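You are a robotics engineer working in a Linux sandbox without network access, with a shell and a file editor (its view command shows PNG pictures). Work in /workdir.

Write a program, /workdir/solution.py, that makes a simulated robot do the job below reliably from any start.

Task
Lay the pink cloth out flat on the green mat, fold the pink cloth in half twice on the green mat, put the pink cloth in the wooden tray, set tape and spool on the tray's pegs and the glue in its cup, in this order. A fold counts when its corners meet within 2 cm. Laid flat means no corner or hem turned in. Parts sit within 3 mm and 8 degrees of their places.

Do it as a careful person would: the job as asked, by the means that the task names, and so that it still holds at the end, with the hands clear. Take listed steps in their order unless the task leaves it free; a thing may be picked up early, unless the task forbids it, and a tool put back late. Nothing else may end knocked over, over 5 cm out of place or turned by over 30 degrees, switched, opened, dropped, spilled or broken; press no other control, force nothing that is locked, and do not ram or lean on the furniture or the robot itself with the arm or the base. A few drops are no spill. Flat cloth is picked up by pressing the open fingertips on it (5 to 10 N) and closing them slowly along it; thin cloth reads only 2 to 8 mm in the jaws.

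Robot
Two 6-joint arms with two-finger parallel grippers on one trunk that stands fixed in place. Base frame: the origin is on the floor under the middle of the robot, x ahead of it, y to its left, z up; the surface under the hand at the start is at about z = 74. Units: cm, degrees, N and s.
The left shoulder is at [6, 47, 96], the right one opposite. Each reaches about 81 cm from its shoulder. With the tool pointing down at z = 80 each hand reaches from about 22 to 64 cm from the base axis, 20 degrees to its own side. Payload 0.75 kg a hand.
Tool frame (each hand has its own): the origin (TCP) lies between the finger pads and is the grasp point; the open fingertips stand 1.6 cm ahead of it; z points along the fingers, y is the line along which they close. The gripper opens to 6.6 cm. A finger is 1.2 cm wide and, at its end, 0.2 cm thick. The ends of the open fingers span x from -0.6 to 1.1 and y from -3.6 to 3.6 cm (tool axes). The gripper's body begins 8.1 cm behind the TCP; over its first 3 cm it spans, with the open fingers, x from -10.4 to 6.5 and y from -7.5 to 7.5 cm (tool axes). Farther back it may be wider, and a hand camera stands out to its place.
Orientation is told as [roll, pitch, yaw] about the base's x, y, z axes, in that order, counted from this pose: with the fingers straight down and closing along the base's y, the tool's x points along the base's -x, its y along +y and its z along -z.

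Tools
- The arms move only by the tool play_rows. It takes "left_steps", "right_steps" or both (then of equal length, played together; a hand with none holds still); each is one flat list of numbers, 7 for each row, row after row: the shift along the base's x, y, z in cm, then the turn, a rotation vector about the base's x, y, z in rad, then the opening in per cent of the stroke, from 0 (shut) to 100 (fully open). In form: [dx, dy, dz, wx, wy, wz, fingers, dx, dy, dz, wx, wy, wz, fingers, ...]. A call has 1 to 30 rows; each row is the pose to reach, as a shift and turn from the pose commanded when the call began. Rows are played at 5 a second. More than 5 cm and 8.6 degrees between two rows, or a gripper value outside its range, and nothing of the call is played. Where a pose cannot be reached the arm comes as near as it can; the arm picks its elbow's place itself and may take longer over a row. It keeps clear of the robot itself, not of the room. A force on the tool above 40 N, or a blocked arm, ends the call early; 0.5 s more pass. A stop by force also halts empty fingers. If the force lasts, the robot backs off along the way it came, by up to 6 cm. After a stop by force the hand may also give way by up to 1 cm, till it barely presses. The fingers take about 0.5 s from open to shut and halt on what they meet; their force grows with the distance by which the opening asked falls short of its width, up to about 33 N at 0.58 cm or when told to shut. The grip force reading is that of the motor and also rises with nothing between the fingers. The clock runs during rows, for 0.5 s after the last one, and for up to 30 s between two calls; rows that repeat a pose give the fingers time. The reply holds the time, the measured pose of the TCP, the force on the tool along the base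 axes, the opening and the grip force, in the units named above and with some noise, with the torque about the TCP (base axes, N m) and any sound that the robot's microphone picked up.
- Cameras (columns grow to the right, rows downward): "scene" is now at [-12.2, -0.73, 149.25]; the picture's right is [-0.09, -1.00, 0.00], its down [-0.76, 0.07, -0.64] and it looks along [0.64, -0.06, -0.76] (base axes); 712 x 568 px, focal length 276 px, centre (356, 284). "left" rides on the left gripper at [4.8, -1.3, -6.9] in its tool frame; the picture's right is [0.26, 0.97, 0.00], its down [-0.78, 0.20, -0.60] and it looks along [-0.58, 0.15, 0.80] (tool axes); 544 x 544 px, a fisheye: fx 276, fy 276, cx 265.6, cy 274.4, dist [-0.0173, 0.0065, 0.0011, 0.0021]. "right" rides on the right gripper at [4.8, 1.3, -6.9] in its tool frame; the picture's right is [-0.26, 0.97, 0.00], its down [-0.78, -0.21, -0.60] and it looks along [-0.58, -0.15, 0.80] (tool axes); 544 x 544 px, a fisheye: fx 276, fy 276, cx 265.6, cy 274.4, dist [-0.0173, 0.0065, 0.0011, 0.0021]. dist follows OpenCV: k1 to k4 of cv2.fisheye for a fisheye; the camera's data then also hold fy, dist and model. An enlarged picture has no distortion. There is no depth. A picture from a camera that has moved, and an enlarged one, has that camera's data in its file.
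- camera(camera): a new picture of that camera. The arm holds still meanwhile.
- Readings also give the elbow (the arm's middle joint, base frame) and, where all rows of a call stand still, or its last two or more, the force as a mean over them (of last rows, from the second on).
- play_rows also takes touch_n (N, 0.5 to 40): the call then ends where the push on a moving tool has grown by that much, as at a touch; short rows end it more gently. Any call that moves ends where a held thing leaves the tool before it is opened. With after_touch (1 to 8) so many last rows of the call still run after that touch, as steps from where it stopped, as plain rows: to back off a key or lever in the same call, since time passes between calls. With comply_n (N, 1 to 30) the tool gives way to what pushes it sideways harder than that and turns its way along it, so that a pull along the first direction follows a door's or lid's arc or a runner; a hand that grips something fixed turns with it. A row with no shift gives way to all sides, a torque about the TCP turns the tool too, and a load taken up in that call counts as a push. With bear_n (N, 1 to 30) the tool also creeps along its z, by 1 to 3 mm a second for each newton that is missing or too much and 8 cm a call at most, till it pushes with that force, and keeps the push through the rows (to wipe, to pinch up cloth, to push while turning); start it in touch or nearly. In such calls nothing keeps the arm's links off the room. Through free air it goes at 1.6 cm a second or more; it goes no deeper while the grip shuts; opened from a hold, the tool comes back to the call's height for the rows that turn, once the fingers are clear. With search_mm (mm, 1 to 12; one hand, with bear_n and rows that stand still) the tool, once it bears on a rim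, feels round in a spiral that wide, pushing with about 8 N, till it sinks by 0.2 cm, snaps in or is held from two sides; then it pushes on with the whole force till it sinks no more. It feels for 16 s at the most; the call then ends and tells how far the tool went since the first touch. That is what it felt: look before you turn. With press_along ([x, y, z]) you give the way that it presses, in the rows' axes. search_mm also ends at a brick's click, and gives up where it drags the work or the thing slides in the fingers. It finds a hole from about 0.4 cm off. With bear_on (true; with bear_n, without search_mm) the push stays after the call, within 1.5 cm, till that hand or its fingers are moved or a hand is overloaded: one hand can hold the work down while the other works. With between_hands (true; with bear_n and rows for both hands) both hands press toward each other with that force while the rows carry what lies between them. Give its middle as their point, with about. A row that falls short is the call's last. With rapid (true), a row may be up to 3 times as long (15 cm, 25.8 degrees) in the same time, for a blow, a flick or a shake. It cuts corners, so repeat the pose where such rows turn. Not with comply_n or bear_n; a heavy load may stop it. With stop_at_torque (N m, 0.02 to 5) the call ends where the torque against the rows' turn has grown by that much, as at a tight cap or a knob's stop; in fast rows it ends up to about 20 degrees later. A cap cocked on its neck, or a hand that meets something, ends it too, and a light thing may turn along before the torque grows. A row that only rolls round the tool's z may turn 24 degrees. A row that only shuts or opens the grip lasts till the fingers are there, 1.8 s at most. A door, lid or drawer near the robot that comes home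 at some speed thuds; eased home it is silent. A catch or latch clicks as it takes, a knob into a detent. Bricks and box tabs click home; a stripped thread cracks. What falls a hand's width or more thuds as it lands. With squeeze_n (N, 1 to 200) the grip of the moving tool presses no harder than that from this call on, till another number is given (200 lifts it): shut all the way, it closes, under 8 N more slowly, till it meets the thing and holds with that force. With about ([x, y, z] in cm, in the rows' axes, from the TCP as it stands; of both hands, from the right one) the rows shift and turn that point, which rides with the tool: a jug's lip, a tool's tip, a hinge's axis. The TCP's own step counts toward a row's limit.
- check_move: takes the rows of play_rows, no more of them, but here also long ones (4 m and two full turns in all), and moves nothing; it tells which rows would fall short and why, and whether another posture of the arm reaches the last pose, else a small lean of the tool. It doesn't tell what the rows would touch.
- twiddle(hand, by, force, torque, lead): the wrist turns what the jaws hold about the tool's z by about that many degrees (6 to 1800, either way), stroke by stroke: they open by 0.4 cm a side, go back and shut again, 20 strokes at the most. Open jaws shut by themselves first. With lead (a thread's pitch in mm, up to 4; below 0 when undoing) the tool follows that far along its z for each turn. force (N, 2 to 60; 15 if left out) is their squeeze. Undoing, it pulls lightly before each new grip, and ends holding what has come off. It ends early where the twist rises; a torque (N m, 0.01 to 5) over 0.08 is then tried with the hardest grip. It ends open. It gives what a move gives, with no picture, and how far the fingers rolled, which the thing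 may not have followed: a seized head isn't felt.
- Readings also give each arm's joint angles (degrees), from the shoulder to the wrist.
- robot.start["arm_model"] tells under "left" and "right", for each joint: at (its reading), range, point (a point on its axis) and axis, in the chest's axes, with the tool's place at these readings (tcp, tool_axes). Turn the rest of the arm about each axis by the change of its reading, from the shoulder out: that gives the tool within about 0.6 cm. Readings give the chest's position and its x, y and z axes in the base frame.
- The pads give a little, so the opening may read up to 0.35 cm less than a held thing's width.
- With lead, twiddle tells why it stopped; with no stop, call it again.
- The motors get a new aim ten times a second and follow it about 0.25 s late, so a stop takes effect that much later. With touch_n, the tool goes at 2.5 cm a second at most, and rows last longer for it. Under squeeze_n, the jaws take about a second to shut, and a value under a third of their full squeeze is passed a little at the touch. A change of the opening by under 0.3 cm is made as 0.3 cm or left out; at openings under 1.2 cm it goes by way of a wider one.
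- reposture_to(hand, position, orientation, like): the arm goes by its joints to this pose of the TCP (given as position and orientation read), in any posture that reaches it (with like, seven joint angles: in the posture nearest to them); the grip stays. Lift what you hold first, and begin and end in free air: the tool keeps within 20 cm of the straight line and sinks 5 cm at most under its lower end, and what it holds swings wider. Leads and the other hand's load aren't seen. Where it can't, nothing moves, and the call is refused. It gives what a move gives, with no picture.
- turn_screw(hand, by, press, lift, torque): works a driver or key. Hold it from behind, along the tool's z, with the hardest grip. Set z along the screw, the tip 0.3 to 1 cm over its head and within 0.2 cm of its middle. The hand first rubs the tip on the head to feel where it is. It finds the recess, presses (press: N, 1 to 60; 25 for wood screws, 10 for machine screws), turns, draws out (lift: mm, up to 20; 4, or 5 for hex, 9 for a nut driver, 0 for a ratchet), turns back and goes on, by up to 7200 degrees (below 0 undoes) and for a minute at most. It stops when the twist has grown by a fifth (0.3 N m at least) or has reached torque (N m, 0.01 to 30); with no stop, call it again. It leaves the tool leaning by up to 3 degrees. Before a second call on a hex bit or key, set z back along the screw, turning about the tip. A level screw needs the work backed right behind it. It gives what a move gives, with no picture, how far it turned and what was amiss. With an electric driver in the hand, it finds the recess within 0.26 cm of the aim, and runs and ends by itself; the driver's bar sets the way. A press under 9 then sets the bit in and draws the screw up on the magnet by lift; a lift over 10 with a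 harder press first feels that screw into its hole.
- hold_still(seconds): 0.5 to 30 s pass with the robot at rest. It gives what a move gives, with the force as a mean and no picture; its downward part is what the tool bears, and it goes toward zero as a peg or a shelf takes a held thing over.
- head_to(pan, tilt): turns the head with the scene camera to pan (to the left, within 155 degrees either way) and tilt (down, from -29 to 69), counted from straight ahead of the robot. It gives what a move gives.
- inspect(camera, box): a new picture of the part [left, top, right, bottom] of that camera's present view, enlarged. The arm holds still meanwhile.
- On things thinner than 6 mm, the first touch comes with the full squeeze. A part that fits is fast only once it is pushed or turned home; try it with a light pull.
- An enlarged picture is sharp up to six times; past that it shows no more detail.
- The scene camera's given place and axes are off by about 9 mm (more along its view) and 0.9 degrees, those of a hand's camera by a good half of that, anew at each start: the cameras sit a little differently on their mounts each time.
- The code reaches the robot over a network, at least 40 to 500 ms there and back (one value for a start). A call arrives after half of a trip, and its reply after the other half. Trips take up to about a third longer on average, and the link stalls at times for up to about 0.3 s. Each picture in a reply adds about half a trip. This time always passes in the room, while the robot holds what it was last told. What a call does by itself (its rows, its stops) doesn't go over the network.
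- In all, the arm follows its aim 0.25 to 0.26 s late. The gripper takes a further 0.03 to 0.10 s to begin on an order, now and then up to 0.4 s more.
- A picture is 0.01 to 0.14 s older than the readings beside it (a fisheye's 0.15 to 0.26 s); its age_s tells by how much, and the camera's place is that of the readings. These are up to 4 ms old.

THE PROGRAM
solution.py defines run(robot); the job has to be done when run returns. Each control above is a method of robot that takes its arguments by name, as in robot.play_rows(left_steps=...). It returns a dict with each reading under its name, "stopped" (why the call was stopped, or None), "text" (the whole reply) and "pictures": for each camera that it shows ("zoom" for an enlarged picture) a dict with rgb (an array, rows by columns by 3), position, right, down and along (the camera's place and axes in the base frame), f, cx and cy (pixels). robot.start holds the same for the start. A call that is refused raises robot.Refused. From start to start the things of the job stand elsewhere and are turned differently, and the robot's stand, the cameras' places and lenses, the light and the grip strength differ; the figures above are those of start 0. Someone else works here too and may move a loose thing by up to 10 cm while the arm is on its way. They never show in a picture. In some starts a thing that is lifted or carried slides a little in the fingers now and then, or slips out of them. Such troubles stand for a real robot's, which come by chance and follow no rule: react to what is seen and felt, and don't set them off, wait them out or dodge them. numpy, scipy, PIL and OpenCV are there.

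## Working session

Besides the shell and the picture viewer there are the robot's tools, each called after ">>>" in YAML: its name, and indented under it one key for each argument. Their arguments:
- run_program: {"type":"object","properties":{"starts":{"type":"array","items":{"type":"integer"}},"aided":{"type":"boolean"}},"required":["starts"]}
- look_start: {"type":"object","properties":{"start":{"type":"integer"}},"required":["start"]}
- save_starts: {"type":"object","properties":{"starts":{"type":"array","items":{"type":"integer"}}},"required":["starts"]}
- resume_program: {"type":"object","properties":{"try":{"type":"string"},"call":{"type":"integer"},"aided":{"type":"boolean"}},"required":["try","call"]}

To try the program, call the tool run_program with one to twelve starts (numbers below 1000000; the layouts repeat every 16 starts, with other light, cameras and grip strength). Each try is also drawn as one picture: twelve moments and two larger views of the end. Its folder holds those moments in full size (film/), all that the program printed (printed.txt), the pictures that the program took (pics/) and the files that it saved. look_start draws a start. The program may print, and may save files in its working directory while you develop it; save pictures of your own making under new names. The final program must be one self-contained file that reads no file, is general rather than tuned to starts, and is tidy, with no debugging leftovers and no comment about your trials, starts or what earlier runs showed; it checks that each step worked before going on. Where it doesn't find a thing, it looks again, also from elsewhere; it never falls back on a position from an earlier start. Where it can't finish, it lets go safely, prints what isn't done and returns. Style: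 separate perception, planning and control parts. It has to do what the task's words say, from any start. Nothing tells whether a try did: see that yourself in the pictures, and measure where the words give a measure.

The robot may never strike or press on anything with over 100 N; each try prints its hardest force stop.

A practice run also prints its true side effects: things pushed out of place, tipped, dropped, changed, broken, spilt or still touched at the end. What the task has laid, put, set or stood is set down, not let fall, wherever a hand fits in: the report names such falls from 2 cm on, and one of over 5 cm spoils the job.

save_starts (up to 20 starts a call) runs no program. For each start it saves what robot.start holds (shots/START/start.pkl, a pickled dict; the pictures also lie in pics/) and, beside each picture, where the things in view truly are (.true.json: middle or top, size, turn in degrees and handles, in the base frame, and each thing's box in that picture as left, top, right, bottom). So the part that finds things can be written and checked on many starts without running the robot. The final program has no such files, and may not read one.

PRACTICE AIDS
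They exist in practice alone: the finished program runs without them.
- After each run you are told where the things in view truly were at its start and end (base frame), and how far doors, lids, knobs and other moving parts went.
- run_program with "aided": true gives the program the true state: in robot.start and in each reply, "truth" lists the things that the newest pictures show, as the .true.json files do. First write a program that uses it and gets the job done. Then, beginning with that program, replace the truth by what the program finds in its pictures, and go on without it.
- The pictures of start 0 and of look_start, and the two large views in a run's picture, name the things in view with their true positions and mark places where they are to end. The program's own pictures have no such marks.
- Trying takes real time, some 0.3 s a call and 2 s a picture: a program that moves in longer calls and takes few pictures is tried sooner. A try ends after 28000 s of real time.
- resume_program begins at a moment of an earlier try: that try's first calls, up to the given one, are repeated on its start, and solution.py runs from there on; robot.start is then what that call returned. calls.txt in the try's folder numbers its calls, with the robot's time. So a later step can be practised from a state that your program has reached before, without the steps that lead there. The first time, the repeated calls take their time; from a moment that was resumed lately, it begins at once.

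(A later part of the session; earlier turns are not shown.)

```bash
cd /workdir; cat dev/r10.py; cat dev/harness.py dev/hooks.py
```

```text
def hv(rig, side, name="hv"):
    v = rig.hand_view(side); _save(name, v.rgb); return v

def wide(rig, name="wide", c=(45.0, -5.0), half=(24.0, 24.0), h=10.0):
    _save(name, rig.table_view(np.array(c), half, h).rgb)

def tc2(rig, text, save=False):
    v = rig.table_view(np.array([42.0, -5.0]), (16.0, 20.0), 14.0)
    if save: _save("wide", v.rgb)
    c = np.array(_truth("pink cloth")["own_corners"]) + at(_S["shift"], -74.3)
    if "order2" not in _S:
        o = np.argsort(-c[:, 1]); _S["order2"] = o
    c = c[_S["order2"]]; d = np.linalg.norm(c[:, None] - c, axis=2)
    print("  TC", text, "L", c[0] - c[1], "R", c[2] - c[3], "L-R", (c[0] + c[1] - c[2] - c[3]) / 2, "gap %.1f" % d.max(), "at", c[0], [(rig.tips(s) - [0, 0, 74.3]).round(1) for s in SIDES], [rig.width(s) for s in SIDES])

def bench(w, tests):
    rig = w.rig
    for side, xy, heading, width, force, rows in tests:
        pin = pinch_at(rig.arms[side], np.array(xy, float), heading, width)
        rig.go(side, rig.place(side).at_height(max(rig.tips(side)[2], MAT_Z + 5)), pin.place.moved(4 * UP), pin.place.moved(0.6 * UP), opening=width, settle=1)
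        P = dict(bear_n=force, press_along=[0, 0, -1])
        rig.fingers([side], *[width] * 12, *np.linspace(width, 0, rows + 1)[1:], 0, 0, **P)
        a = rig.width(side), rig.reply[side + "_wrist_force"]
        rig.go(side, rig.place(side).moved(1.5 * UP), speed=1.5, settle=1); b = rig.width(side)
        print("BENCH", side, xy, "tilt", pin.place.tilt, width, force, rows, a, b)
        rig.go(side, pin.place.moved(0.4 * UP), speed=1.0)
        rig.fingers([side], *[0.0] * 8, *np.linspace(0, width + 0.3 * (width < 6), 8), bear_n=4.0, press_along=[0, 0, -1])
        rig.go(side, rig.place(side).moved(4 * UP))
    rig.park(*SIDES); tc2(rig, "after", True)

def run(robot):
    q = open("/workdir/dev/queue").read().strip().split("\n"); open("/workdir/dev/queue", "w").write("\n".join(q[1:]))
    rig = _restore(robot, "049"); w = Spreader(rig); print(q[0]); eval(q[0])

def doze(w, off=1.0, width=6.6, share=0.5, force=6.0, inset=0.9, drag=4.0, pics=True):
    rig = w.rig; sh = Sheet(w.look(), rig.mat); M = sh.edge_middle(3); N = sh.edge_middle(1); along = unit(M - N)
    tc2(rig, "strip")
    left = pinch_at(rig.arms["left"], N + (width / 2 - off) * along, bearing(along) - 90.0, width)._replace(slide=share * width * along)
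    rig.go("left", left.place.moved(8 * UP), opening=width); rig.pinch({"left": left}, force); hv(rig, "left")
    rig.go("left", rig.place("left").moved(at(0.0 * along, 2.0))._replace(roll=28.0), speed=1.5, settle=1); tc2(rig, "left up", pics); hv(rig, "left")
    pin = pinch_at(rig.arms["right"], M - inset * along, bearing(along), 6.0)
    rig.go("right", pin.place.moved(8 * UP), opening=6.0); rig.pinch({"right": pin}, force)
    tc2(rig, "held", pics)
    pair = Pair(rig); pair.tilts = {s: rig.aim[s].tilt for s in SIDES}; pair.span += 1.0
    extra = 28.0 * toward(pair.way + 180.0)
    def P(m, z, way, lean=np.zeros(2), up=2.5):
        a, b = pair.places(m, z, way, lean), pair.places(m, z + up, way, lean + extra); return {"left": b["left"], "right": a["right"]}
    pair.follow(P(pair.middle, 9.0, pair.way), speed=2.5, settle=1); tc2(rig, "9 up", pics)
    pair.follow(P(pair.middle, 18.0, pair.way), speed=2.5, settle=3); tc2(rig, "hang", pics)
    back = toward(pair.way - 90.0); end = np.array([44.5, -14.0]); lean = 28.0 * back
    pair.follow(P(end + (14.5 + drag) * back, 17.0, pair.way), speed=2.5, settle=3)
    pair.follow(P(end + (drag + 1.5) * back, 3.8, pair.way, lean, 1.5), P(end, 1.3, pair.way, lean, 0.5), speed=2.0, settle=1); tc2(rig, "end")
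    rig.fingers(SIDES, 3.0)
    pair.follow(*[{s: rig.place(s).moved(at(-2.5 * back, rise)) for s in SIDES} for rise in (2.5, 8.0)], speed=1.5)
    rig.park(*SIDES); tc2(rig, "free", True); Sheet(w.look(), rig.mat).flaw_as_folded(2)

def tc(rig, text, save=True):
    v = rig.table_view(np.array([44.0, -5.0]), (20.0, 24.0), 18.0)
    if save: _save("wide", v.rgb)
    c = np.array(_truth("pink cloth")["own_corners"]) + at(_S["shift"], -74.3); o = _S["order"]; c = c[o]
    print("  TC", text, "far-near L", c[0] - c[1], "R", c[3] - c[2], "nearL", c[1], "nearR", c[2], "tips", [(rig.tips(s) - [0, 0, 74.3]).round(1) for s in SIDES], [rig.width(s) for s in SIDES])

def f1(w, inset=2.5, drag=4.0, roll=28.0, stretch=1.5, crease=35.0, y=-5.5):
    rig = w.rig; sh = Sheet(w.look(), rig.mat)
    c = np.array(_truth("pink cloth")["own_corners"])[:, :2] + _S["shift"]; _S["order"] = [int(np.argmin(np.linalg.norm(c - p, axis=1))) for p in sh.corners]
    pins = {s: pinch_at(rig.arms[s], sh.edge_middle(k) + inset * sh.inwards[k], bearing(sh.inwards[k]), 6.0) for s, k in (("left", 0), ("right", 2))}
    rig.follow({s: [p.place.moved(8 * UP)] for s, p in pins.items()}, opening=6.0)
    rig.pinch(pins)
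    pair = Pair(rig); pair.span += stretch; H = 14.5; back = toward(rig.mat.yaw); end = np.array([crease + 1.5, y]); lean = roll * back
    pair.follow(pair.places(pair.middle, 8.0, pair.way), pair.places(pair.middle, H + 3.8, pair.way), pair.places(end + (H + drag) * back, H + 2.5), speed=2.5, settle=3); tc(rig, "start", False)
    pair.follow(pair.places(end + (drag + 1.5) * back, 3.8, None, lean), pair.places(end, 1.1, None, lean), speed=2.0, settle=1); tc(rig, "end", False)
    rig.fingers(SIDES, 2.5)
    pair.follow(*[{s: rig.place(s).moved(at(-2.5 * back, rise)) for s in SIDES} for rise in (2.5, 8.0)], speed=1.5)
    rig.park(*SIDES); tc(rig, "free", False); Sheet(w.look(), rig.mat).flaw_as_folded(1); print("STRIP")

def astride(rig, side, place, force, back):
    rig.go(side, *[place.moved(at(2.0 * back, rise)) for rise in (12.0, 6.0)], opening=STROKE, settle=1)
    rig.go(side, place.moved(0.6 * UP), speed=1.5, settle=1); rig.reach(side, place.moved(0.6 * UP), 0.3, tries=1); hv(rig, side)
    if force: rig.press({side: np.zeros(2)}, force, 0.0)
    else: rig.fingers([side], *np.linspace(5.5, 0.0, 6), 0.0)
    print("astride", side, rig.tips(side) - place.p, rig.width(side))

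def f2(w, h=8.0, push=4.2, inset=2.5, force=3.0, regrip=True, drag=6.0, pull=0.0, stretch=1.0):
    rig = w.rig; sh = Sheet(w.look(), rig.mat); M = sh.edge_middle(1); N = sh.edge_middle(3); along = unit(N - M); tc2(rig, "strip")
    place = scoop_place(rig.arms["left"], M, along, 30.0, 3.5)
    rig.go("left", place.moved(8.0 * UP), place, opening=3.5, settle=2); rig.reach("left", place, 0.3, tries=1)
    rig.press({"left": push * along}, 2.0); hv(rig, "left")
    rig.fingers(["left"], 2.0, 1.0, 0.0, 0.0)
    rig.go("left", rig.place("left").at_height(MAT_Z + h).moved(at(-pull * along, 0)), speed=1.5, settle=2); tc2(rig, "tent", True)
    tent = Sheet(w.look(), rig.mat); N = tent.edge_middle(3)
    pin = pinch_at(rig.arms["right"], N - inset * along, bearing(along), STROKE); print("pin", pin.middle, pin.place.tilt, rig.tips("left"))
    astride(rig, "right", pin.place, force, along); tc2(rig, "held")
    if regrip:
        rig.follow({"right": [rig.place("right").at_height(MAT_Z + 5.0)], "left": [rig.place("left").at_height(MAT_Z + 3.0)]}, speed=1.5)
        rig.fingers(["left"], 3.0); g = rig.tips("left")[:2]
        rig.go("left", rig.place("left").moved(at(-4.0 * along, 0.5)), rig.place("left").moved(at(-4.0 * along, 12)), speed=1.5)
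        rig.go("left", rig.place("left")._replace(p=at(g + [-3.0, 12.0], MAT_Z + 14), heading=0.0, roll=0.0, tilt=28.0)); tc2(rig, "tent2", True)
        astride(rig, "left", Place(at(g, MAT_Z + 0.3), bearing(along), 28.0), force, -along); tc2(rig, "held2")
    pair = Pair(rig); pair.tilts = {s: rig.aim[s].tilt for s in SIDES}
    pair.span = norm(rig.tips("left") - rig.tips("right")) + stretch
    extra = (0.0 if regrip else 30.0) * toward(pair.way + 180.0)
    def P(m, z, way, lean=np.zeros(2), up=0.0 if regrip else 2.5):
        a, b = pair.places(m, z, way, lean), pair.places(m, z + up, way, lean + extra); return {"left": b["left"], "right": a["right"]}
    pair.follow(P(pair.middle, 9.0, pair.way), speed=2.5, settle=1)
    pair.follow(P(pair.middle, 18.3, pair.way), speed=2.5, settle=3); tc2(rig, "hang", True)
    way = 160.0; back = toward(way - 90.0); end = spot_on_mat(rig.mat, (42.5, -7.2), CLOTH / 3) - back * 7.25; lean = 28.0 * back
    pair.follow(P(end + (14.5 + drag) * back, 17.0, way), speed=2.5, settle=3); tc2(rig, "start")
    pair.follow(P(end + (drag + 1.5) * back, 3.8, way, lean), P(end, 1.2, way, lean, 0.0 if regrip else 0.8), speed=2.0, settle=1); tc2(rig, "end")
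    rig.fingers(SIDES, 2.5)
    if not regrip: rig.go("left", rig.place("left").moved(at(3.5 * toward(way), 1.0)), speed=1.0)
    pair.follow(*[{s: rig.place(s).moved(at(-2.5 * back, rise)) for s in SIDES} for rise in (2.5, 8.0)], speed=1.5)
    rig.park(*SIDES); tc2(rig, "free", True); Sheet(w.look(), rig.mat).flaw_as_folded(2)

def land(rig, places, tol=0.12):
    for k in range(4):
        paths = {}
        for s, p in places.items():
            back = 0.8 * toward(rig.arms[s].azimuth(p.p) + 140.0)
            paths[s] = [p.moved(at(back, 1.2))._replace(roll=p.roll + 1.5), p]
        rig.follow(paths, speed=0.7, settle=1)
        err = {s: rig.tips(s) - p.p for s, p in places.items()}; print("   land", err)
        places = {s: p for s, p in places.items() if abs(err[s][:2] @ toward(p.heading + 90.0)) > tol or norm(err[s]) > 0.4}
        if not places: break

def g1(w, inset=2.5, drag=4.0, roll=28.0, stretch=1.5, crease=35.0, y=-5.5, way=1.0, path="slope", low=1.1, force=6.0, bias=0.0):
    rig = w.rig; sh = Sheet(w.look(), rig.mat)
    c = np.array(_truth("pink cloth")["own_corners"])[:, :2] + _S["shift"]; _S["order"] = [int(np.argmin(np.linalg.norm(c - p, axis=1))) for p in sh.corners]
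    print("corner errors", (sh.corners - c[_S["order"]]).tolist())
    mids = {"left": sh.corners[0] + 17.5 * unit(sh.corners[1] - sh.corners[0]), "right": sh.corners[3] + 17.5 * unit(sh.corners[2] - sh.corners[3])}
    pins = {s: pinch_at(rig.arms[s], mids[s] + [bias, 0] + inset * sh.inwards[k], bearing(sh.inwards[k]), 6.0) for s, k in (("left", 0), ("right", 2))}
    rig.follow({s: [p.place.moved(8 * UP), p.place.moved(2.5 * UP)] for s, p in pins.items()}, opening=6.0)
    land(rig, {s: p.place.moved(0.5 * UP) for s, p in pins.items()})
    P = dict(bear_n=force, press_along=[0, 0, -1])
    for rows in ([6.0] * 2, [6.0] * 8, list(np.linspace(6, 0, 8)[1:]) + [0, 0]):
        rig.fingers(SIDES, *rows, **P); print("   at", [(rig.tips(s) - pins[s].place.p, rig.reply[s + "_wrist_force"][2]) for s in SIDES])
    pair = Pair(rig); pair.span += stretch; H = 14.5; back = way * toward(rig.mat.yaw); end = np.array([crease, y]) + 1.5 * back; lean = roll * back
    pair.follow(pair.places(pair.middle, 8.0, pair.way), pair.places(pair.middle, H + 3.8, pair.way), speed=2.5, settle=3); tc(rig, "hang", False)
    pair.follow(pair.places(end + (H + drag) * back, H + 2.8), speed=2.5, settle=3); tc(rig, "start", False)
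    if path == "slope": pts = [(H + drag - u * (H - 1.5), H + 2.5 - u * (H - 1.3), u) for u in (0.25, 0.5, 0.75, 1.0)]
    if path == "arc": pts = [(H + drag - (H + 0.5) * math.sin(a), 1.0 + (H - 0.5) * math.cos(a), a / 1.37) for a in (0.0, 0.35, 0.7, 1.05, 1.37)]
    for d, z, u in pts:
        pair.follow(pair.places(end + d * back, z, None, lean * u), speed=2.0, settle=1); tc(rig, "z %.0f" % z, False)
    pair.follow(pair.places(end, low, None, lean), speed=2.0, settle=1); tc(rig, "end", False); hv(rig, "left")
    rig.fingers(SIDES, 2.5)
    pair.follow(*[{s: rig.place(s).moved(at(-2.5 * back, rise)) for s in SIDES} for rise in (2.5, 8.0)], speed=1.5)
    rig.park(*SIDES); tc(rig, "free", False); Sheet(w.look(), rig.mat).flaw_as_folded(1); print("STRIP")

def pd(w, tests):
    rig = w.rig; tc2(rig, "before")
    for side, xy, move, force, width, roll in tests:
        pin = pinch_at(rig.arms[side], np.array(xy, float), rig.arms[side].azimuth(xy), width); place = pin.place._replace(roll=roll)
        rig.go(side, rig.place(side).at_height(max(rig.tips(side)[2], MAT_Z + 5)), place.moved(4 * UP), place.moved(0.7 * UP), opening=width, settle=1)
        shares = np.r_[np.zeros(8), np.linspace(0, 1, 8)[1:], 1, 1]
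        rig.play({side: np.c_[np.outer(shares, move), np.zeros((len(shares), 4)), np.full(len(shares), width)]}, bear_n=force, press_along=[0, 0, -1])
        print("PD", side, xy, move, force, width, "went", rig.tips(side) - place.p, rig.reply[side + "_wrist_force"])
        rig.go(side, rig.place(side).moved(4 * UP), rig.place(side).moved([0, 0, 12]))
        rig.table_view(np.array([42.0, -5.0]), (16.0, 20.0), 14.0); print("     ", _truth("pink cloth")["own_corners"])
    rig.park(*SIDES); tc2(rig, "after", True)


# ======================================================================== dev harness
import time as _time, pickle as _pickle, traceback as _tb, os as _os, glob as _glob
np.set_printoptions(precision=1, suppress=True, linewidth=250)
_log = open("log.txt", "a")
_T0 = _time.time()
_S = {"t": 0.0, "n": 0, "call": 0, "pic": 0}
_print = print
_START = _os.getcwd().split("start")[-1]
def print(*a):
    _log.write("[%d %.0fs] " % (_S["call"], _S["t"]) + " ".join("%.2f" % x if isinstance(x, float) else str(x) for x in a) + "\n"); _log.flush()
class _Robot:
    def __init__(s, r): s._r = r; s.start = r.start; s.Refused = r.Refused
    def __getattr__(s, n):
        f = getattr(s._r, n)
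        def g(**k):
            r = f(**k); _S["call"] += 1; _S["t"] = r.get("t", _S["t"])
            if r.get("stopped"): print("   STOP", r["stopped"])
            if n == "play_rows":
                x = [l for l in r["text"].split("\n") if not l.startswith(("left", "right", "chest", "head", "t:", "stop"))]
                if x: print("   TEXT", x)
            if r.get("pictures"):
                _S["truth"] = r.get("truth") or []
            return r
        return g
def _truth(name):
    x = [t for t in _S.get("truth", []) if t["name"] == name]
    return x[-1] if x else None
def _save(name, rgb):
    _S["n"] += 1; n = "d%03d_%s.jpg" % (_S["n"], name); cv2.imwrite(n, np.ascontiguousarray(rgb[..., ::-1]), [1, 88]); return n
def _wrap(owner, name, after=None, before=None):
    if not (name in owner if isinstance(owner, dict) else hasattr(owner, name)): return
    f = owner[name] if isinstance(owner, dict) else getattr(owner, name)
    def g(*a, **k):
        if before: before(*a, **k)
        r = f(*a, **k)
        if after: after(r, *a, **k)
        return r
    if isinstance(owner, dict): owner[name] = g
    else: setattr(owner, name, g)
def _dump(rig, path="state.pkl"):
    _pickle.dump(dict(arms={s: a.__dict__ for s, a in rig.arms.items()}, mat=tuple(rig.mat), scene=rig.scene.__dict__, shift=_S.get("shift", 0), empty=getattr(rig, "empty", None)), open(path, "wb"))
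def _restore(robot, run):
    d = _pickle.load(open("/workdir/runs/%s_start%s/state.pkl" % (run, _START), "rb"))
    rig = Rig.__new__(Rig); rig.robot = robot; rig.reply = robot.hold_still(seconds=0.5); rig.arms = {}
    for s in SIDES:
        rig.arms[s] = Arm.__new__(Arm); rig.arms[s].__dict__.update(d["arms"][s])
    rig.mat = Frame(*d["mat"]); rig.scene = View.__new__(View); rig.scene.__dict__.update(d["scene"]); _S["shift"] = d["shift"]
    rig.empty = d.get("empty") or {s: 0.0 for s in SIDES}
    rig.lag = {s: np.zeros(6) for s in SIDES}; rig.opening = {s: rig.width(s) if rig.width(s) > 1.0 else 0.0 for s in SIDES}; rig.aim = {}
    for s in SIDES:
        rig.opening[s] = min(rig.opening[s], STROKE); p, R = rig.pose(s); rig.aim[s] = Place(p, bearing(R[:, 1]) - 90.0)
    _S["rig"] = rig
    return rig
def _draw(o, view, centre, hand):
    top = TopView(view, centre, 14, MAT_Z + .3, .07) if hand else TopView(view, o.middle if o else centre, 30, MAT_Z + .3, .15)
    im = top.rgb.copy()
    if o:
        cv2.polylines(im, [top.to_pixels(o.points).round().astype(np.int32)], True, (255, 255, 255), 1)
        for c in o.corners():
            cv2.line(im, *[tuple(top.to_pixels(p).round().astype(int).tolist()) for p in (c.xy, c.xy + 1.5 * c.inward)], (0, 0, 255), 1)
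    t = _truth("pink cloth")
    if t:
        for i, c in enumerate(t["own_corners"]):
            u = top.to_pixels(np.array(c[:2]) + _S.get("shift", 0)).round().astype(int).tolist(); cv2.circle(im, u, 4, (255, 255, 0), 1); cv2.putText(im, str(i), (u[0] + 5, u[1]), 0, .4, (255, 255, 0))
    name = _save("hand" if hand else "scene", im); _S["ims"] = (_S.get("ims", []) + [(top, im, name)])[-3:]; _S["name"] = name
    if not hand: print("  look", name, o and "cover %.2f" % (o.area / CLOTH ** 2), t and t["own_corners"], t and t["lies_open"])
_wrap(globals(), "find_cloth", lambda o, view, centre, *a, **k: _draw(o, view, centre, view.lens is not None))
_wrap(globals(), "refine_cloth", lambda o, old, view, *a, **k: _draw(o, view, view.on_level(np.array([272., 150.]), MAT_Z), True))
def _pinch_before(rig, pinches, *a, **k):
    for top, im, name in _S.get("ims", [])[-len(pinches) - 1:]:
        for pinch in pinches.values():
            for c in pinch.contacts(): cv2.circle(im, top.to_pixels(c).round().astype(int).tolist(), 3, (0, 255, 255), -1)
        cv2.imwrite(name, np.ascontiguousarray(im[..., ::-1]))
def _pinch_after(r, rig, pinches, *a, **k):
    for side, pinch in pinches.items():
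        p, R = rig.pose(side)
        print("  pinch", side, pinch.middle, "head %.0f tilt %.0f" % pinch.place[1:3], "swing", pinch.swing, "err", rig.tips(side) - pinch.place.p, "roll %.1f" % math.degrees(R[2, 1]), "w", rig.width(side), "F", rig.reply[side + "_wrist_force"])
_wrap(Rig, "pinch", _pinch_after, _pinch_before)
def _cal_after(r, rig):
    t = _truth("green mat"); _S["rig"] = rig
    if t: _S["shift"] = rig.mat.origin - t["top"][:2]
    print("calibrated", rig.mat, _S.get("shift"), [len(a.sightings) for a in rig.arms.values()], getattr(rig, "empty", None)); _dump(rig)
_wrap(Rig, "calibrate", _cal_after)
if _os.path.exists("/workdir/dev/hooks.py"): exec(open("/workdir/dev/hooks.py").read())
_run = run
def run(robot):
    try: _run(_Robot(robot))
    except Exception: print(_tb.format_exc()); _print("EXC", _tb.format_exc()[-200:])
    if "rig" in _S: _dump(_S["rig"])
    print("real time %.0f" % (_time.time() - _T0))
np.set_printoptions(precision=2, suppress=True, linewidth=250)
Pinch.contacts = lambda s: [s.middle + k * toward(s.place.heading + 90.0) * s.width / 2 for k in (1, -1)]
def _tc():
    t = _truth("pink cloth"); return t and np.array(t["own_corners"])
_wrap(Spreader, "take", lambda r, w, o, corners, style: print("  take", [(s, c.xy, round(c.angle)) for s, c in corners.items()], "style", style.width, style.both_on_cloth, "->", r, [w.rig.width(s) for s in SIDES]))
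def _fingers_after(r, rig, sides, *o, **k):
    if "bear_n" in k and "search_mm" not in k: print("   pull", sides, "span %.1f" % norm(rig.tips("left") - rig.tips("right")), [rig.reply[s + "_wrist_force"] for s in SIDES], [rig.width(s) for s in SIDES])
_wrap(Rig, "fingers", _fingers_after)
def _stage(w, *a, _n=""):
    p = Pair(w.rig); print(_n.upper(), "span %.1f way %.0f" % (p.span, p.way), [w.rig.width(s) for s in SIDES])
for _n in ("open_from_corner", "lay_from_side", "lay_from_hem", "lay_flat"): _wrap(Spreader, _n, None, lambda w, *a, _n=_n: _stage(w, _n=_n))
for _n in ("fold_once", "fold_again", "lay"): _wrap(Folder, _n, None, lambda w, *a, _n=_n: _stage(w, _n="F_" + _n))
for _n in ("scoop", "draw_into", "fetch"): _wrap(Stower, _n, None, lambda w, *a, _n=_n: _stage(w, _n="S_" + _n))
def _shape(s): return "cover %.3f sides %s diag %s dents %s cham %s ext %.1f" % (s.cover, s.sides, s.diagonals, s.dents, s.chamfers, s.extent)
def _flat_after(r, w, s):
    c = _tc(); x = ""
    if c is not None:
        i = [int(np.argmin(np.linalg.norm(c[:, :2] + _S.get("shift", 0) - p, axis=1))) for p in s.corners]; c = c[i]
        x = "TRUE open %s sides %s z %s" % (_truth("pink cloth")["lies_open"], np.linalg.norm(c - np.roll(c, -1, 0), axis=1).round(1), (c[:, 2] - 74.3).round(1))
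    if s.cover > 0.6: print("  flat?", r, "flaw %.2f" % s.flaw_as_open(), _shape(s), x)
_wrap(Spreader, "is_flat", _flat_after)
def _fold_after(r, s, folds):
    c = _tc(); x = ""
    if c is not None:
        d = np.linalg.norm(c[:, None] - c, axis=2); x = "TRUE gap %.1f" % (np.sort(d, 1)[:, 1].max() if folds == 1 else d.max()) + " rel " + str((c - at(s.corners[1] - _S.get("shift", 0), 74.3)).round(1).tolist())
    print("  folded?", folds, "flaw %.2f" % r, _shape(s), x)
_wrap(Sheet, "flaw_as_folded", _fold_after)
_wrap(Rig, "press", lambda r, rig, slides, force, opening=None: opening is None and print("    pressed", [(s, rig.tips(s), rig.reply[s + "_wrist_force"]) for s in slides]))
def _time_limit(*a, **k):
    if _S["t"] > globals().get("_LIMIT", 1e9): raise SystemError("time")
for _n in ("open_from_corner", "lay_from_hem"): _wrap(Spreader, _n, None, _time_limit)
_PN = {'tape': 'narrow green tape roll', 'spool': 'copper wire spool', 'glue': 'small white glue bottle'}
def _show_part(view, part, foot, axis, text):
    t = _truth(_PN[part.name]); im = view.rgb.copy(); lean = Rotation.align_vectors([axis], [UP])[0].as_matrix()
    for u in view.pixels(foot + rings_seen(part, part.rims, (view.p - foot) @ lean, 24)[0] @ lean.T): cv2.circle(im, u.round().astype(int).tolist(), 1, (255, 0, 255), -1)
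    if _S.get("tray"):
        for u in view.pixels(np.array([at(_S["tray"].to_base(p), TRAY_Z) for p in [(TRAY_NEAR, y) for y in range(-12, 13)] + [(x, y) for x in range(-21, -12) for y in (-12.5, 12.5)]])): cv2.circle(im, u.round().astype(int).tolist(), 1, (0, 255, 255), -1)
    print("   fit", part.name, _save(part.name, im), text, "axis", np.degrees(axis[:2]), "local", _S.get("tray") and _S["tray"].to_local(foot) - part.seat, "z %.2f" % foot[2], "truth", t and (t["centre"], t["tilt"]))
_wrap(globals(), "fit_part", lambda r, view, part, foot, axes, spread: view.lens is not None and spread is not UPRIGHT and _show_part(view, part, r[0], r[1], "moved %s share %.2f" % (r[0] - foot, r[2])))
_wrap(globals(), "refit_part", lambda r, view, part, e: _show_part(view, part, e if r is None else r, UP, "refit %s" % (None if r is None else r - e)))
def _tray_after(r, view, tray):
    if r: _S["tray"] = r
    if view.lens is not None: print("   tray", r and (r.origin - tray.origin, round(r.yaw - tray.yaw, 2)))
_wrap(globals(), "fit_tray", _tray_after)
_wrap(Setter, "survey", lambda r, w: print("SURVEY", [(p.name, w.tray.to_local(f) - p.seat, _truth(_PN[p.name]) and (_truth(_PN[p.name])["centre"], _truth(_PN[p.name])["tilt"])) for p, f in r.items()]))
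_wrap(Room, "grasp", lambda r, room, part, foot: print("  grasp", part.name, r, "clear %.2f" % room.hand_clearance(r, grasp_opening(part))))
_wrap(Setter, "pick", lambda r, w, *a: print("  picked", w.rig.width("right"), r))
_wrap(Setter, "insert", lambda r, w, *a: print("  inserted", r))
_wrap(Rig, "sink", lambda r, rig, side, *a, **k: print("     sink", r, rig.tips(side) - rig.aim[side].p, rig.reply[side + "_wrist_force"], rig.width(side)))
```

```bash
cd /workdir; sed -n 150,288p dev/r8.py; cat src/90_parts.py
```

```text
    rig.pinch(pins)
    pair = Pair(rig); pair.span += stretch; H = CLOTH - d - width / 2
    back = toward(rig.mat.yaw); middle = spot_on_mat(rig.mat, (45.5, -2.0), CLOTH / 2); end = np.array([x + 1.5, middle[1]])
    pair.follow(pair.places(pair.middle, 8.0, pair.way), pair.places(middle, H + 3.5), pair.places(end + (H + 6.0) * back, H + 2.5), settle=3)
    pair.follow(pair.places(end + 7.5 * back, 3.8, None, lean * back), pair.places(end, 1.1, None, lean * back), speed=2.5, settle=1)
    rig.fingers(SIDES, 2.5)
    pair.follow(*[{s: rig.place(s).moved(at(-1.5 * back, rise)) for s in SIDES} for rise in (2.5, 8.0)], speed=1.5)
    fin(w)

def drag(w, k=3, D=12.0, force=2.0, d=1.8, s=2.0, out=0.7):
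    rig = w.rig; sh = Sheet(w.look(), rig.mat)
    n = toward(rig.mat.yaw) * (1 if k == 1 else -1); cs = dict(zip(SIDES, (sh.corners[1], sh.corners[2]) if k == 1 else (sh.corners[0], sh.corners[3])))
    t = unit(cs["right"] - cs["left"]); a = {}; b = {}
    for x in SIDES:
        p = cs[x] + d * n + SIGN[x] * s * t; q = p - n * D - SIGN[x] * out * t; h = rig.arms[x].azimuth(q)
        tilt = rig.arms[x].level_tilt(at(q, MAT_Z + 3), h)
        edge = turn("ZY", [h, -tilt]) @ TOOL_DOWN @ [0.55 * np.clip(tilt / 6.0, -1.0, 1.0), 0.0, 0.0]
        a[x] = Place(at(p, MAT_Z) - edge, h, tilt); b[x] = q - p
    rig.follow({x: [p.moved(8 * UP), p.moved(0.8 * UP)] for x, p in a.items()}, opening=0.0, settle=1)
    steps = min(int(D / 0.8) + 1, 19); shares = np.r_[np.zeros(10), np.linspace(0, 1, steps + 1)[1:], 1]
    rig.play({x: np.c_[np.outer(shares, b[x]), np.zeros((len(shares), 5))] for x in SIDES}, bear_n=force, press_along=[0, 0, -1])
    print("dragged", [p.tilt for p in a.values()], [rig.tips(x) - a[x].p for x in SIDES], [rig.reply[x + "_wrist_force"] for x in SIDES])
    rig.follow({x: [rig.place(x).moved(5 * UP)] for x in SIDES}, speed=1.5)
    fin(w)

def nip(w, sh, side, k, u, close=0.0, squeeze=200, wait=0.5, force=6.0, width=5.0, corner=False):
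    rig = w.rig; a, b = sh.corners[k], sh.corners[(k + 1) % 4]; n = sh.inwards[k]
    p = a + u * unit(b - a)
    if corner: p = a; n = unit(sh.corners.mean(0) - a)
    pin = plan_pinch(rig.arms[side], Corner(p, n, 90.0), AT_TIP._replace(width=width))
    rig.go(side, rig.place(side).at_height(84), pin.place.moved(6 * UP), pin.place.moved(0.6 * UP), opening=width, settle=1)
    shares = np.r_[np.zeros(12), np.linspace(0, 1, 8)[1:], 1, 1]; rig.opening[side] = close
    rig.play({side: np.c_[np.outer(shares, pin.slide), np.zeros((len(shares), 4)), width + shares * (close - width)]}, bear_n=force, press_along=[0, 0, -1], squeeze_n=squeeze)
    rig.go(side, rig.place(side).moved(at(-2.5 * n, 2.5)), speed=1.5, may_stop=True)
    rig.reply = rig.robot.hold_still(seconds=wait)
    print("nip", side, k, u, close, squeeze, wait, force, "w", rig.width(side), "grip", rig.reply[side + "_gripper_force"])
    rig.go(side, rig.place(side).moved(at(-3.0 * n, 0.0)), speed=1.1, opening=4.0)
    rig.go(side, rig.place(side).moved(6 * UP))
    return rig.tips(side)

def niptest(w, tests):
    rig = w.rig
    for side, k, u, kw in tests:
        sh = Sheet(w.look(), rig.mat); nip(w, sh, side, k, u, **kw); rig.park(side)
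        p = sh.corners[k] + u * unit(sh.corners[(k + 1) % 4] - sh.corners[k])
        _save("zoom", rig.table_view(p, 7.0, 2.0).rgb)
    fin(w)

def relay4(w, s=1.6, width=5.0, k=3, stretch=0.8, off=0.8, low=2.5, draw=4.0, side=0.0, lean=0.0, zoom=True):
    rig = w.rig; sh = Sheet(w.look(), rig.mat)
    n = sh.inwards[k]; cs = dict(zip(SIDES, (sh.corners[1], sh.corners[2]) if k == 1 else (sh.corners[0], sh.corners[3])))
    t = unit(cs["right"] - cs["left"]); pins = {}
    for x in SIDES:
        m = cs[x] + (width / 2 - off) * n + SIGN[x] * s * t
        opts = [p for p in (pinch_at(rig.arms[x], m, bearing(f * SIGN[x] * t), width) for f in (1, -1)) if p]
        pins[x] = opts[0]._replace(slide=0.3 * width * n)
    print([p.place for p in pins.values()])
    rig.follow({x: [p.place.moved(8 * UP)] for x, p in pins.items()}, opening=width)
    rig.pinch(pins)
    pair = Pair(rig); pair.span += stretch; H = CLOTH - width + off
    back = toward(rig.mat.yaw) * (1 if k == 1 else -1); middle = spot_on_mat(rig.mat, (45.5, -2.0), CLOTH / 2); end = middle - back * (CLOTH / 2 - width + off + 1.0)
    start = np.array([72.0 if k == 1 else 24.0, middle[1]])
    pair.follow(pair.places(pair.middle, 8.0, pair.way), pair.places(middle, H + 3.5), pair.places(start, H + 2.5), settle=3)
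    pair.follow(pair.places(start - 2 * back, H - 1.0), pair.places(end + 9.0 * back, 6.0, None, -lean * back), pair.places(end, low, None, -lean * back), speed=2.5)
    pair.follow({x: rig.place(x).moved(at(-draw * back + side * SIGN[x] * toward(pair.square), 0.0)) for x in SIDES}, speed=1.1, opening=4.0)
    fin(w)
    sh = Sheet(w.look(), rig.mat)
    for j in ((1, 2) if k == 1 else (0, 3)): _save("zoom", rig.table_view(sh.corners[j], 7.0, 2.0).rgb)

def pat(w, side, corner, n, spots, force=5.0):
    rig = w.rig
    for depth, width in spots:
        opts = [p for p in (pinch_at(rig.arms[side], corner + depth * n, bearing(f * n), width) for f in (1, -1)) if p]
        pin = min(opts, key=lambda p: abs(p.place.tilt))
        rig.go(side, rig.place(side).at_height(max(rig.tips(side)[2], MAT_Z + 3.0)), pin.place.moved(3.0 * UP), pin.place.moved(0.8 * UP), opening=width, settle=1)
        rig.press({side: np.zeros(2)}, force)
    rig.park(side)

def pats(w, ks, spots):
    rig = w.rig
    for k in ks:
        sh = Sheet(w.look(), rig.mat); c = sh.corners[k]
        _save("zoom", rig.table_view(c, 6.0, 2.0).rgb)
        pat(w, "left" if k < 2 else "right", c, unit(sh.corners.mean(0) - c), spots)
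        _save("zoom", rig.table_view(c, 6.0, 2.0).rgb)
    fin(w)

def relay5(w, width=4.0, k=1, stretch=2.0, margin=0.85, pressed=True, low=1.0, force=2.0, tilt=0.0, fwd=1.5):
    rig = w.rig; sh = Sheet(w.look(), rig.mat); mid = sh.corners.mean(0)
    cs = dict(zip(SIDES, (sh.corners[1], sh.corners[2]) if k == 1 else (sh.corners[0], sh.corners[3]))); pins = {}
    depth = width / 2 + margin * 1.41
    for x in SIDES:
        n = unit(mid - cs[x]); opts = [p for p in (pinch_at(rig.arms[x], cs[x] + depth * n, bearing(f * n), width) for f in (1, -1)) if p]
        pins[x] = opts[0]
    rig.follow({x: [p.place.moved(8 * UP)] for x, p in pins.items()}, opening=width)
    rig.pinch(pins)
    pair = Pair(rig); inset = (depth + width / 2) / 1.41; pair.span = CLOTH - 2 * inset + 0.6; H = CLOTH - inset
    back = toward(rig.mat.yaw) * (1 if k == 1 else -1); middle = spot_on_mat(rig.mat, (45.5, -2.0), CLOTH / 2); end = middle - back * (CLOTH / 2 - inset)
    start = np.array([72.0 if k == 1 else 24.0, middle[1]])
    pair.follow(pair.places(pair.middle, 8.0, pair.way), pair.places(middle, H + 3.5), pair.places(start, H + 2.5), settle=3)
    wide(rig, "hang", (start[0], -2), (6, 26), 36); c = _tc(); print("   hang sides", np.linalg.norm(c - np.roll(c, -1, 0), axis=1))
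    pair.follow(pair.places(start - 2 * back, H - 1.0), pair.places(end + 9.0 * back, 6.0), pair.places(end, low), speed=2.5, settle=1)
    out = {x: fwd * unit(SIGN[x] * toward(pair.square) - back) for x in SIDES}
    if pressed: rig.press(out, force, width + 0.5)
    else: pair.follow({x: rig.place(x).moved(at(out[x], 0.0)) for x in SIDES}, speed=1.1, opening=width)
    fin(w)
    sh = Sheet(w.look(), rig.mat)
    for j in ((1, 2) if k == 1 else (0, 3)): _save("zoom", rig.table_view(sh.corners[j], 7.0, 2.0).rgb)

def relay6(w, d=9.0, s=2.2, width=5.0, k=1, stretch=1.0, step=None, lean=15.0, pics=True):
    rig = w.rig; sh = Sheet(w.look(), rig.mat)
    n = sh.inwards[k]; cs = dict(zip(SIDES, (sh.corners[1], sh.corners[2]) if k == 1 else (sh.corners[0], sh.corners[3])))
    t = unit(cs["right"] - cs["left"])
    pins = {x: pinch_at(rig.arms[x], cs[x] + d * n + SIGN[x] * s * t, bearing(SIGN[x] * t), width) for x in SIDES}
    rig.follow({x: [p.place.moved(8 * UP)] for x, p in pins.items()}, opening=width)
    rig.pinch(pins)
    pair = Pair(rig); pair.span += stretch; H = CLOTH - d - width / 2; f = d - width / 2; step = 0.7 * f if step is None else step
    trail = toward(rig.mat.yaw) * (1 if k == 1 else -1); middle = spot_on_mat(rig.mat, (45.5, -2.0), CLOTH / 2) + 1.5 * trail
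    end = middle + trail * (CLOTH / 2 - H + 1.5)
    pair.follow(pair.places(pair.middle, 8.0, pair.way), pair.places(middle, H + 3.5), pair.places(end + (H + 3.0) * trail, H + 2.5), settle=3)
    pair.follow(pair.places(end + (H - 2.0) * trail, H - 2.0), pair.places(end + 4.0 * trail, f + 3.5), pair.places(end, f + 1.3, None, -lean * trail), speed=2.5, settle=1)
    pair.follow(pair.places(end + 0.6 * step * trail, 0.7 * f, None, -lean * trail), pair.places(end + step * trail, 1.5, None, -lean * trail), speed=1.5, settle=1)
    if pics: wide(rig, "low", (42, -2), (20, 24), 8)
    rig.fingers(SIDES, 2.5)
    rig.follow({x: [rig.place(x).moved(7 * UP)] for x in SIDES}, speed=1.5)
    fin(w)

def pull(w, k=1, extra=2.0, force=2.0, d=1.6, s=1.8, out=0.7):
    rig = w.rig; sh = Sheet(w.look(), rig.mat)
    n = toward(rig.mat.yaw) * (1 if k == 1 else -1); cs = dict(zip(SIDES, (sh.corners[1], sh.corners[2]) if k == 1 else (sh.corners[0], sh.corners[3])))
    t = unit(cs["right"] - cs["left"])
    pins = {x: pinch_at(rig.arms[x], cs[x] + d * n + SIGN[x] * s * t, bearing(SIGN[x] * t), 0.0) for x in SIDES}
    rig.follow({x: [p.place.moved(8 * UP), p.place.moved(0.8 * UP)] for x, p in pins.items()}, opening=0.0, settle=1)
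    run = {x: CLOTH - norm(sh.corners[j] - sh.corners[j + 1]) + extra for x, j in zip(SIDES, (0, 2))}
    steps = min(int(max(run.values()) / 0.8) + 1, 19); shares = np.r_[np.zeros(10), np.linspace(0, 1, steps + 1)[1:], 1]
    rig.play({x: np.c_[np.outer(shares, -n * run[x] - SIGN[x] * out * t), np.zeros((len(shares), 5))] for x in SIDES}, bear_n=force, press_along=[0, 0, -1])
    print("dragged", run, [rig.tips(x) - pins[x].place.p for x in SIDES])
    rig.follow({x: [rig.place(x).moved(5 * UP)] for x in SIDES}, speed=1.5)
    fin(w)


# ======================================================================== the job: parts

class Hold(NamedTuple):
    """A held part's foot and axis in the tool's axes, the foot counted from the fingertips."""
    foot: np.ndarray
    axis: np.ndarray


class Setter:
    """Sets the parts on their pegs and in the cup, with the right hand."""
    SIDE = "right"

    def __init__(self, rig):
        self.rig, self.arm = rig, rig.arms[self.SIDE]
        self.tray = None

    def survey(self):
        """Finds the tray, and where the parts stand."""
        rig = self.rig
        rig.park(self.SIDE)
        centre = rig.mat.to_base([0.0, -38.0])
        view = rig.table_view(centre, (28.0, 30.0), 10.0)
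        self.tray = find_tray(view, centre)
        if self.tray is None:
            raise Trouble("the tray is not in view")
        standing = {}
        for part in PARTS:
            foot = find_part(view, part, self.tray.to_base([-14.0, 0.0]), 32.0)
            if foot is not None and self.level_at(foot) != TABLE_Z:
                foot = find_part(view, part, foot, 2.0, self.level_at(foot))
            if foot is not None:
                standing[part] = foot
        return standing

    def level_at(self, xy):
        x, y = self.tray.to_local(xy)
        if TRAY_NEAR - 1.0 < x < TRAY_HALF and abs(y) < TRAY_HALF + 1.0:
            return TRAY_Z
        return MAT_Z if np.abs(self.rig.mat.to_local(xy)).max() < MAT_HALF else TABLE_Z

    def is_seated(self, part, foot):
        return foot is not None and norm(self.tray.to_local(foot) - part.seat) < 0.35

    def run(self):
        for _ in range(7):
            try:
                standing = self.survey()
                todo = [part for part in PARTS if not self.is_seated(part, standing.get(part))]
                if not todo:
                    return
                if todo[0] not in standing:
                    raise Trouble(f"the {todo[0].name} is not in view")
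                foot = standing.pop(todo[0])
                self.set(todo[0], foot, Room(self.arm, self.tray, standing))
            except Trouble as trouble:
                print("setting:", trouble)
                self.let_go()
        raise Trouble("not all parts are in their places")

    def let_go(self):
        rig = self.rig
        rig.fingers([self.SIDE], min(max(rig.width(self.SIDE) + 1.2, 4.5), STROKE))

    def set(self, part, foot, room):
        rig, side = self.rig, self.SIDE
        hold = self.pick(part, foot, room)
        above = self.over_seat(part, hold, part.lip + 0.7)
        rig.go(side, *room.route(part, rig.place(side), above), speed=2.0, settle=2)
        if not any(self.insert(part, hold) for _ in range(3)):
            raise Trouble(f"the {part.name} does not go home")
        rig.fingers([side], grasp_opening(part))
        rig.go(side, rig.place(side).moved((part.height - part.grip + 2.0) * UP), speed=1.5)

    def pick(self, part, expected, room):
        rig, side = self.rig, self.SIDE
        grasp = room.grasp(part, expected)
        above = grasp.at_height(expected[2] + max(part.height, 3.0) + 1.5)
        if part.height > 5.0:
            above = above.moved(at(-3.0 * toward(above.heading), 0.0))
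        rig.go(side, above.at_height(TABLE_Z + 15.0), above, opening=STROKE, settle=2)
        foot = refit_part(rig.hand_view(side), part, expected)
        if foot is None:
            raise Trouble(f"the {part.name} is not where it was")
        grasp = grasp._replace(p=foot + part.grip * UP)
        rig.opening[side] = grasp_opening(part)
        rig.home_in(side, grasp.at_height(foot[2] + part.height + 0.5), 0.2)
        rig.go(side, grasp, speed=1.0, settle=1)
        rig.fingers([side], 0.0, 0.0, squeeze_n=part.squeeze)
        if abs(rig.width(side) - 2 * part.radius + 0.2) > 0.5:
            raise Trouble(f"the {part.name} is not in the hand")
        R = rig.pose(side)[1]
        return Hold((foot - rig.tips(side)) @ R * [1, 0, 1], UP @ R * [1, 0, 1])

    def over_seat(self, part, hold, height):
        """The place at which the held part stands upright, this high over its seat."""
        tilt = math.degrees(math.atan2(-hold.axis[0], -hold.axis[2]))
        place = Place(at(self.tray.to_base(part.seat), TRAY_Z + height), self.tray.yaw, tilt)
        return place.moved(-self.arm.rotation(place) @ hold.foot)

    def sight(self, part, hold):
        """Sees the tray and the held part in one picture; returns how the part is held."""
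        rig = self.rig
        view, tips, R = rig.hand_view(self.SIDE), rig.tips(self.SIDE), rig.pose(self.SIDE)[1]
        self.tray = fit_tray(view, self.tray) or self.tray
        foot, axis, share = fit_part(view, part, tips + R @ hold.foot, turn("z", rig.aim[self.SIDE].heading),
                                     (0.2, 0.05, 0.06, 0.003, 0.02))
        if share < 0.35:
            raise Trouble(f"the {part.name} has shifted in the hand")
        return Hold((foot - tips) @ R, axis @ R)

    def height_over_seat(self, hold):
        return (self.rig.tips(self.SIDE) + self.rig.pose(self.SIDE)[1] @ hold.foot)[2] - TRAY_Z

    def insert(self, part, hold):
        """One try at lowering the part onto its seat; after a miss it is over the seat again."""
        rig, side = self.rig, self.SIDE
        hold = self.sight(part, hold)
        rig.home_in(side, self.over_seat(part, hold, part.lip + 0.3), 0.08)
        rig.sink(side, 1.2, touch_n=5.0)
        if self.height_over_seat(hold) > part.lip - 0.55:
            rig.fingers([side], 0.0, 0.0, 0.0, bear_n=6.0, search_mm=3, press_along=[0, 0, -1])
        hold = self.sight(part, hold)
        if self.height_over_seat(hold) > part.lip - 0.55:
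            rig.go(side, self.over_seat(part, hold, part.lip + 0.7), speed=1.0, settle=2)
            return False
        rig.go(side, self.over_seat(part, hold, 0.0), speed=0.6, settle=1, may_stop=True)
        return True
```

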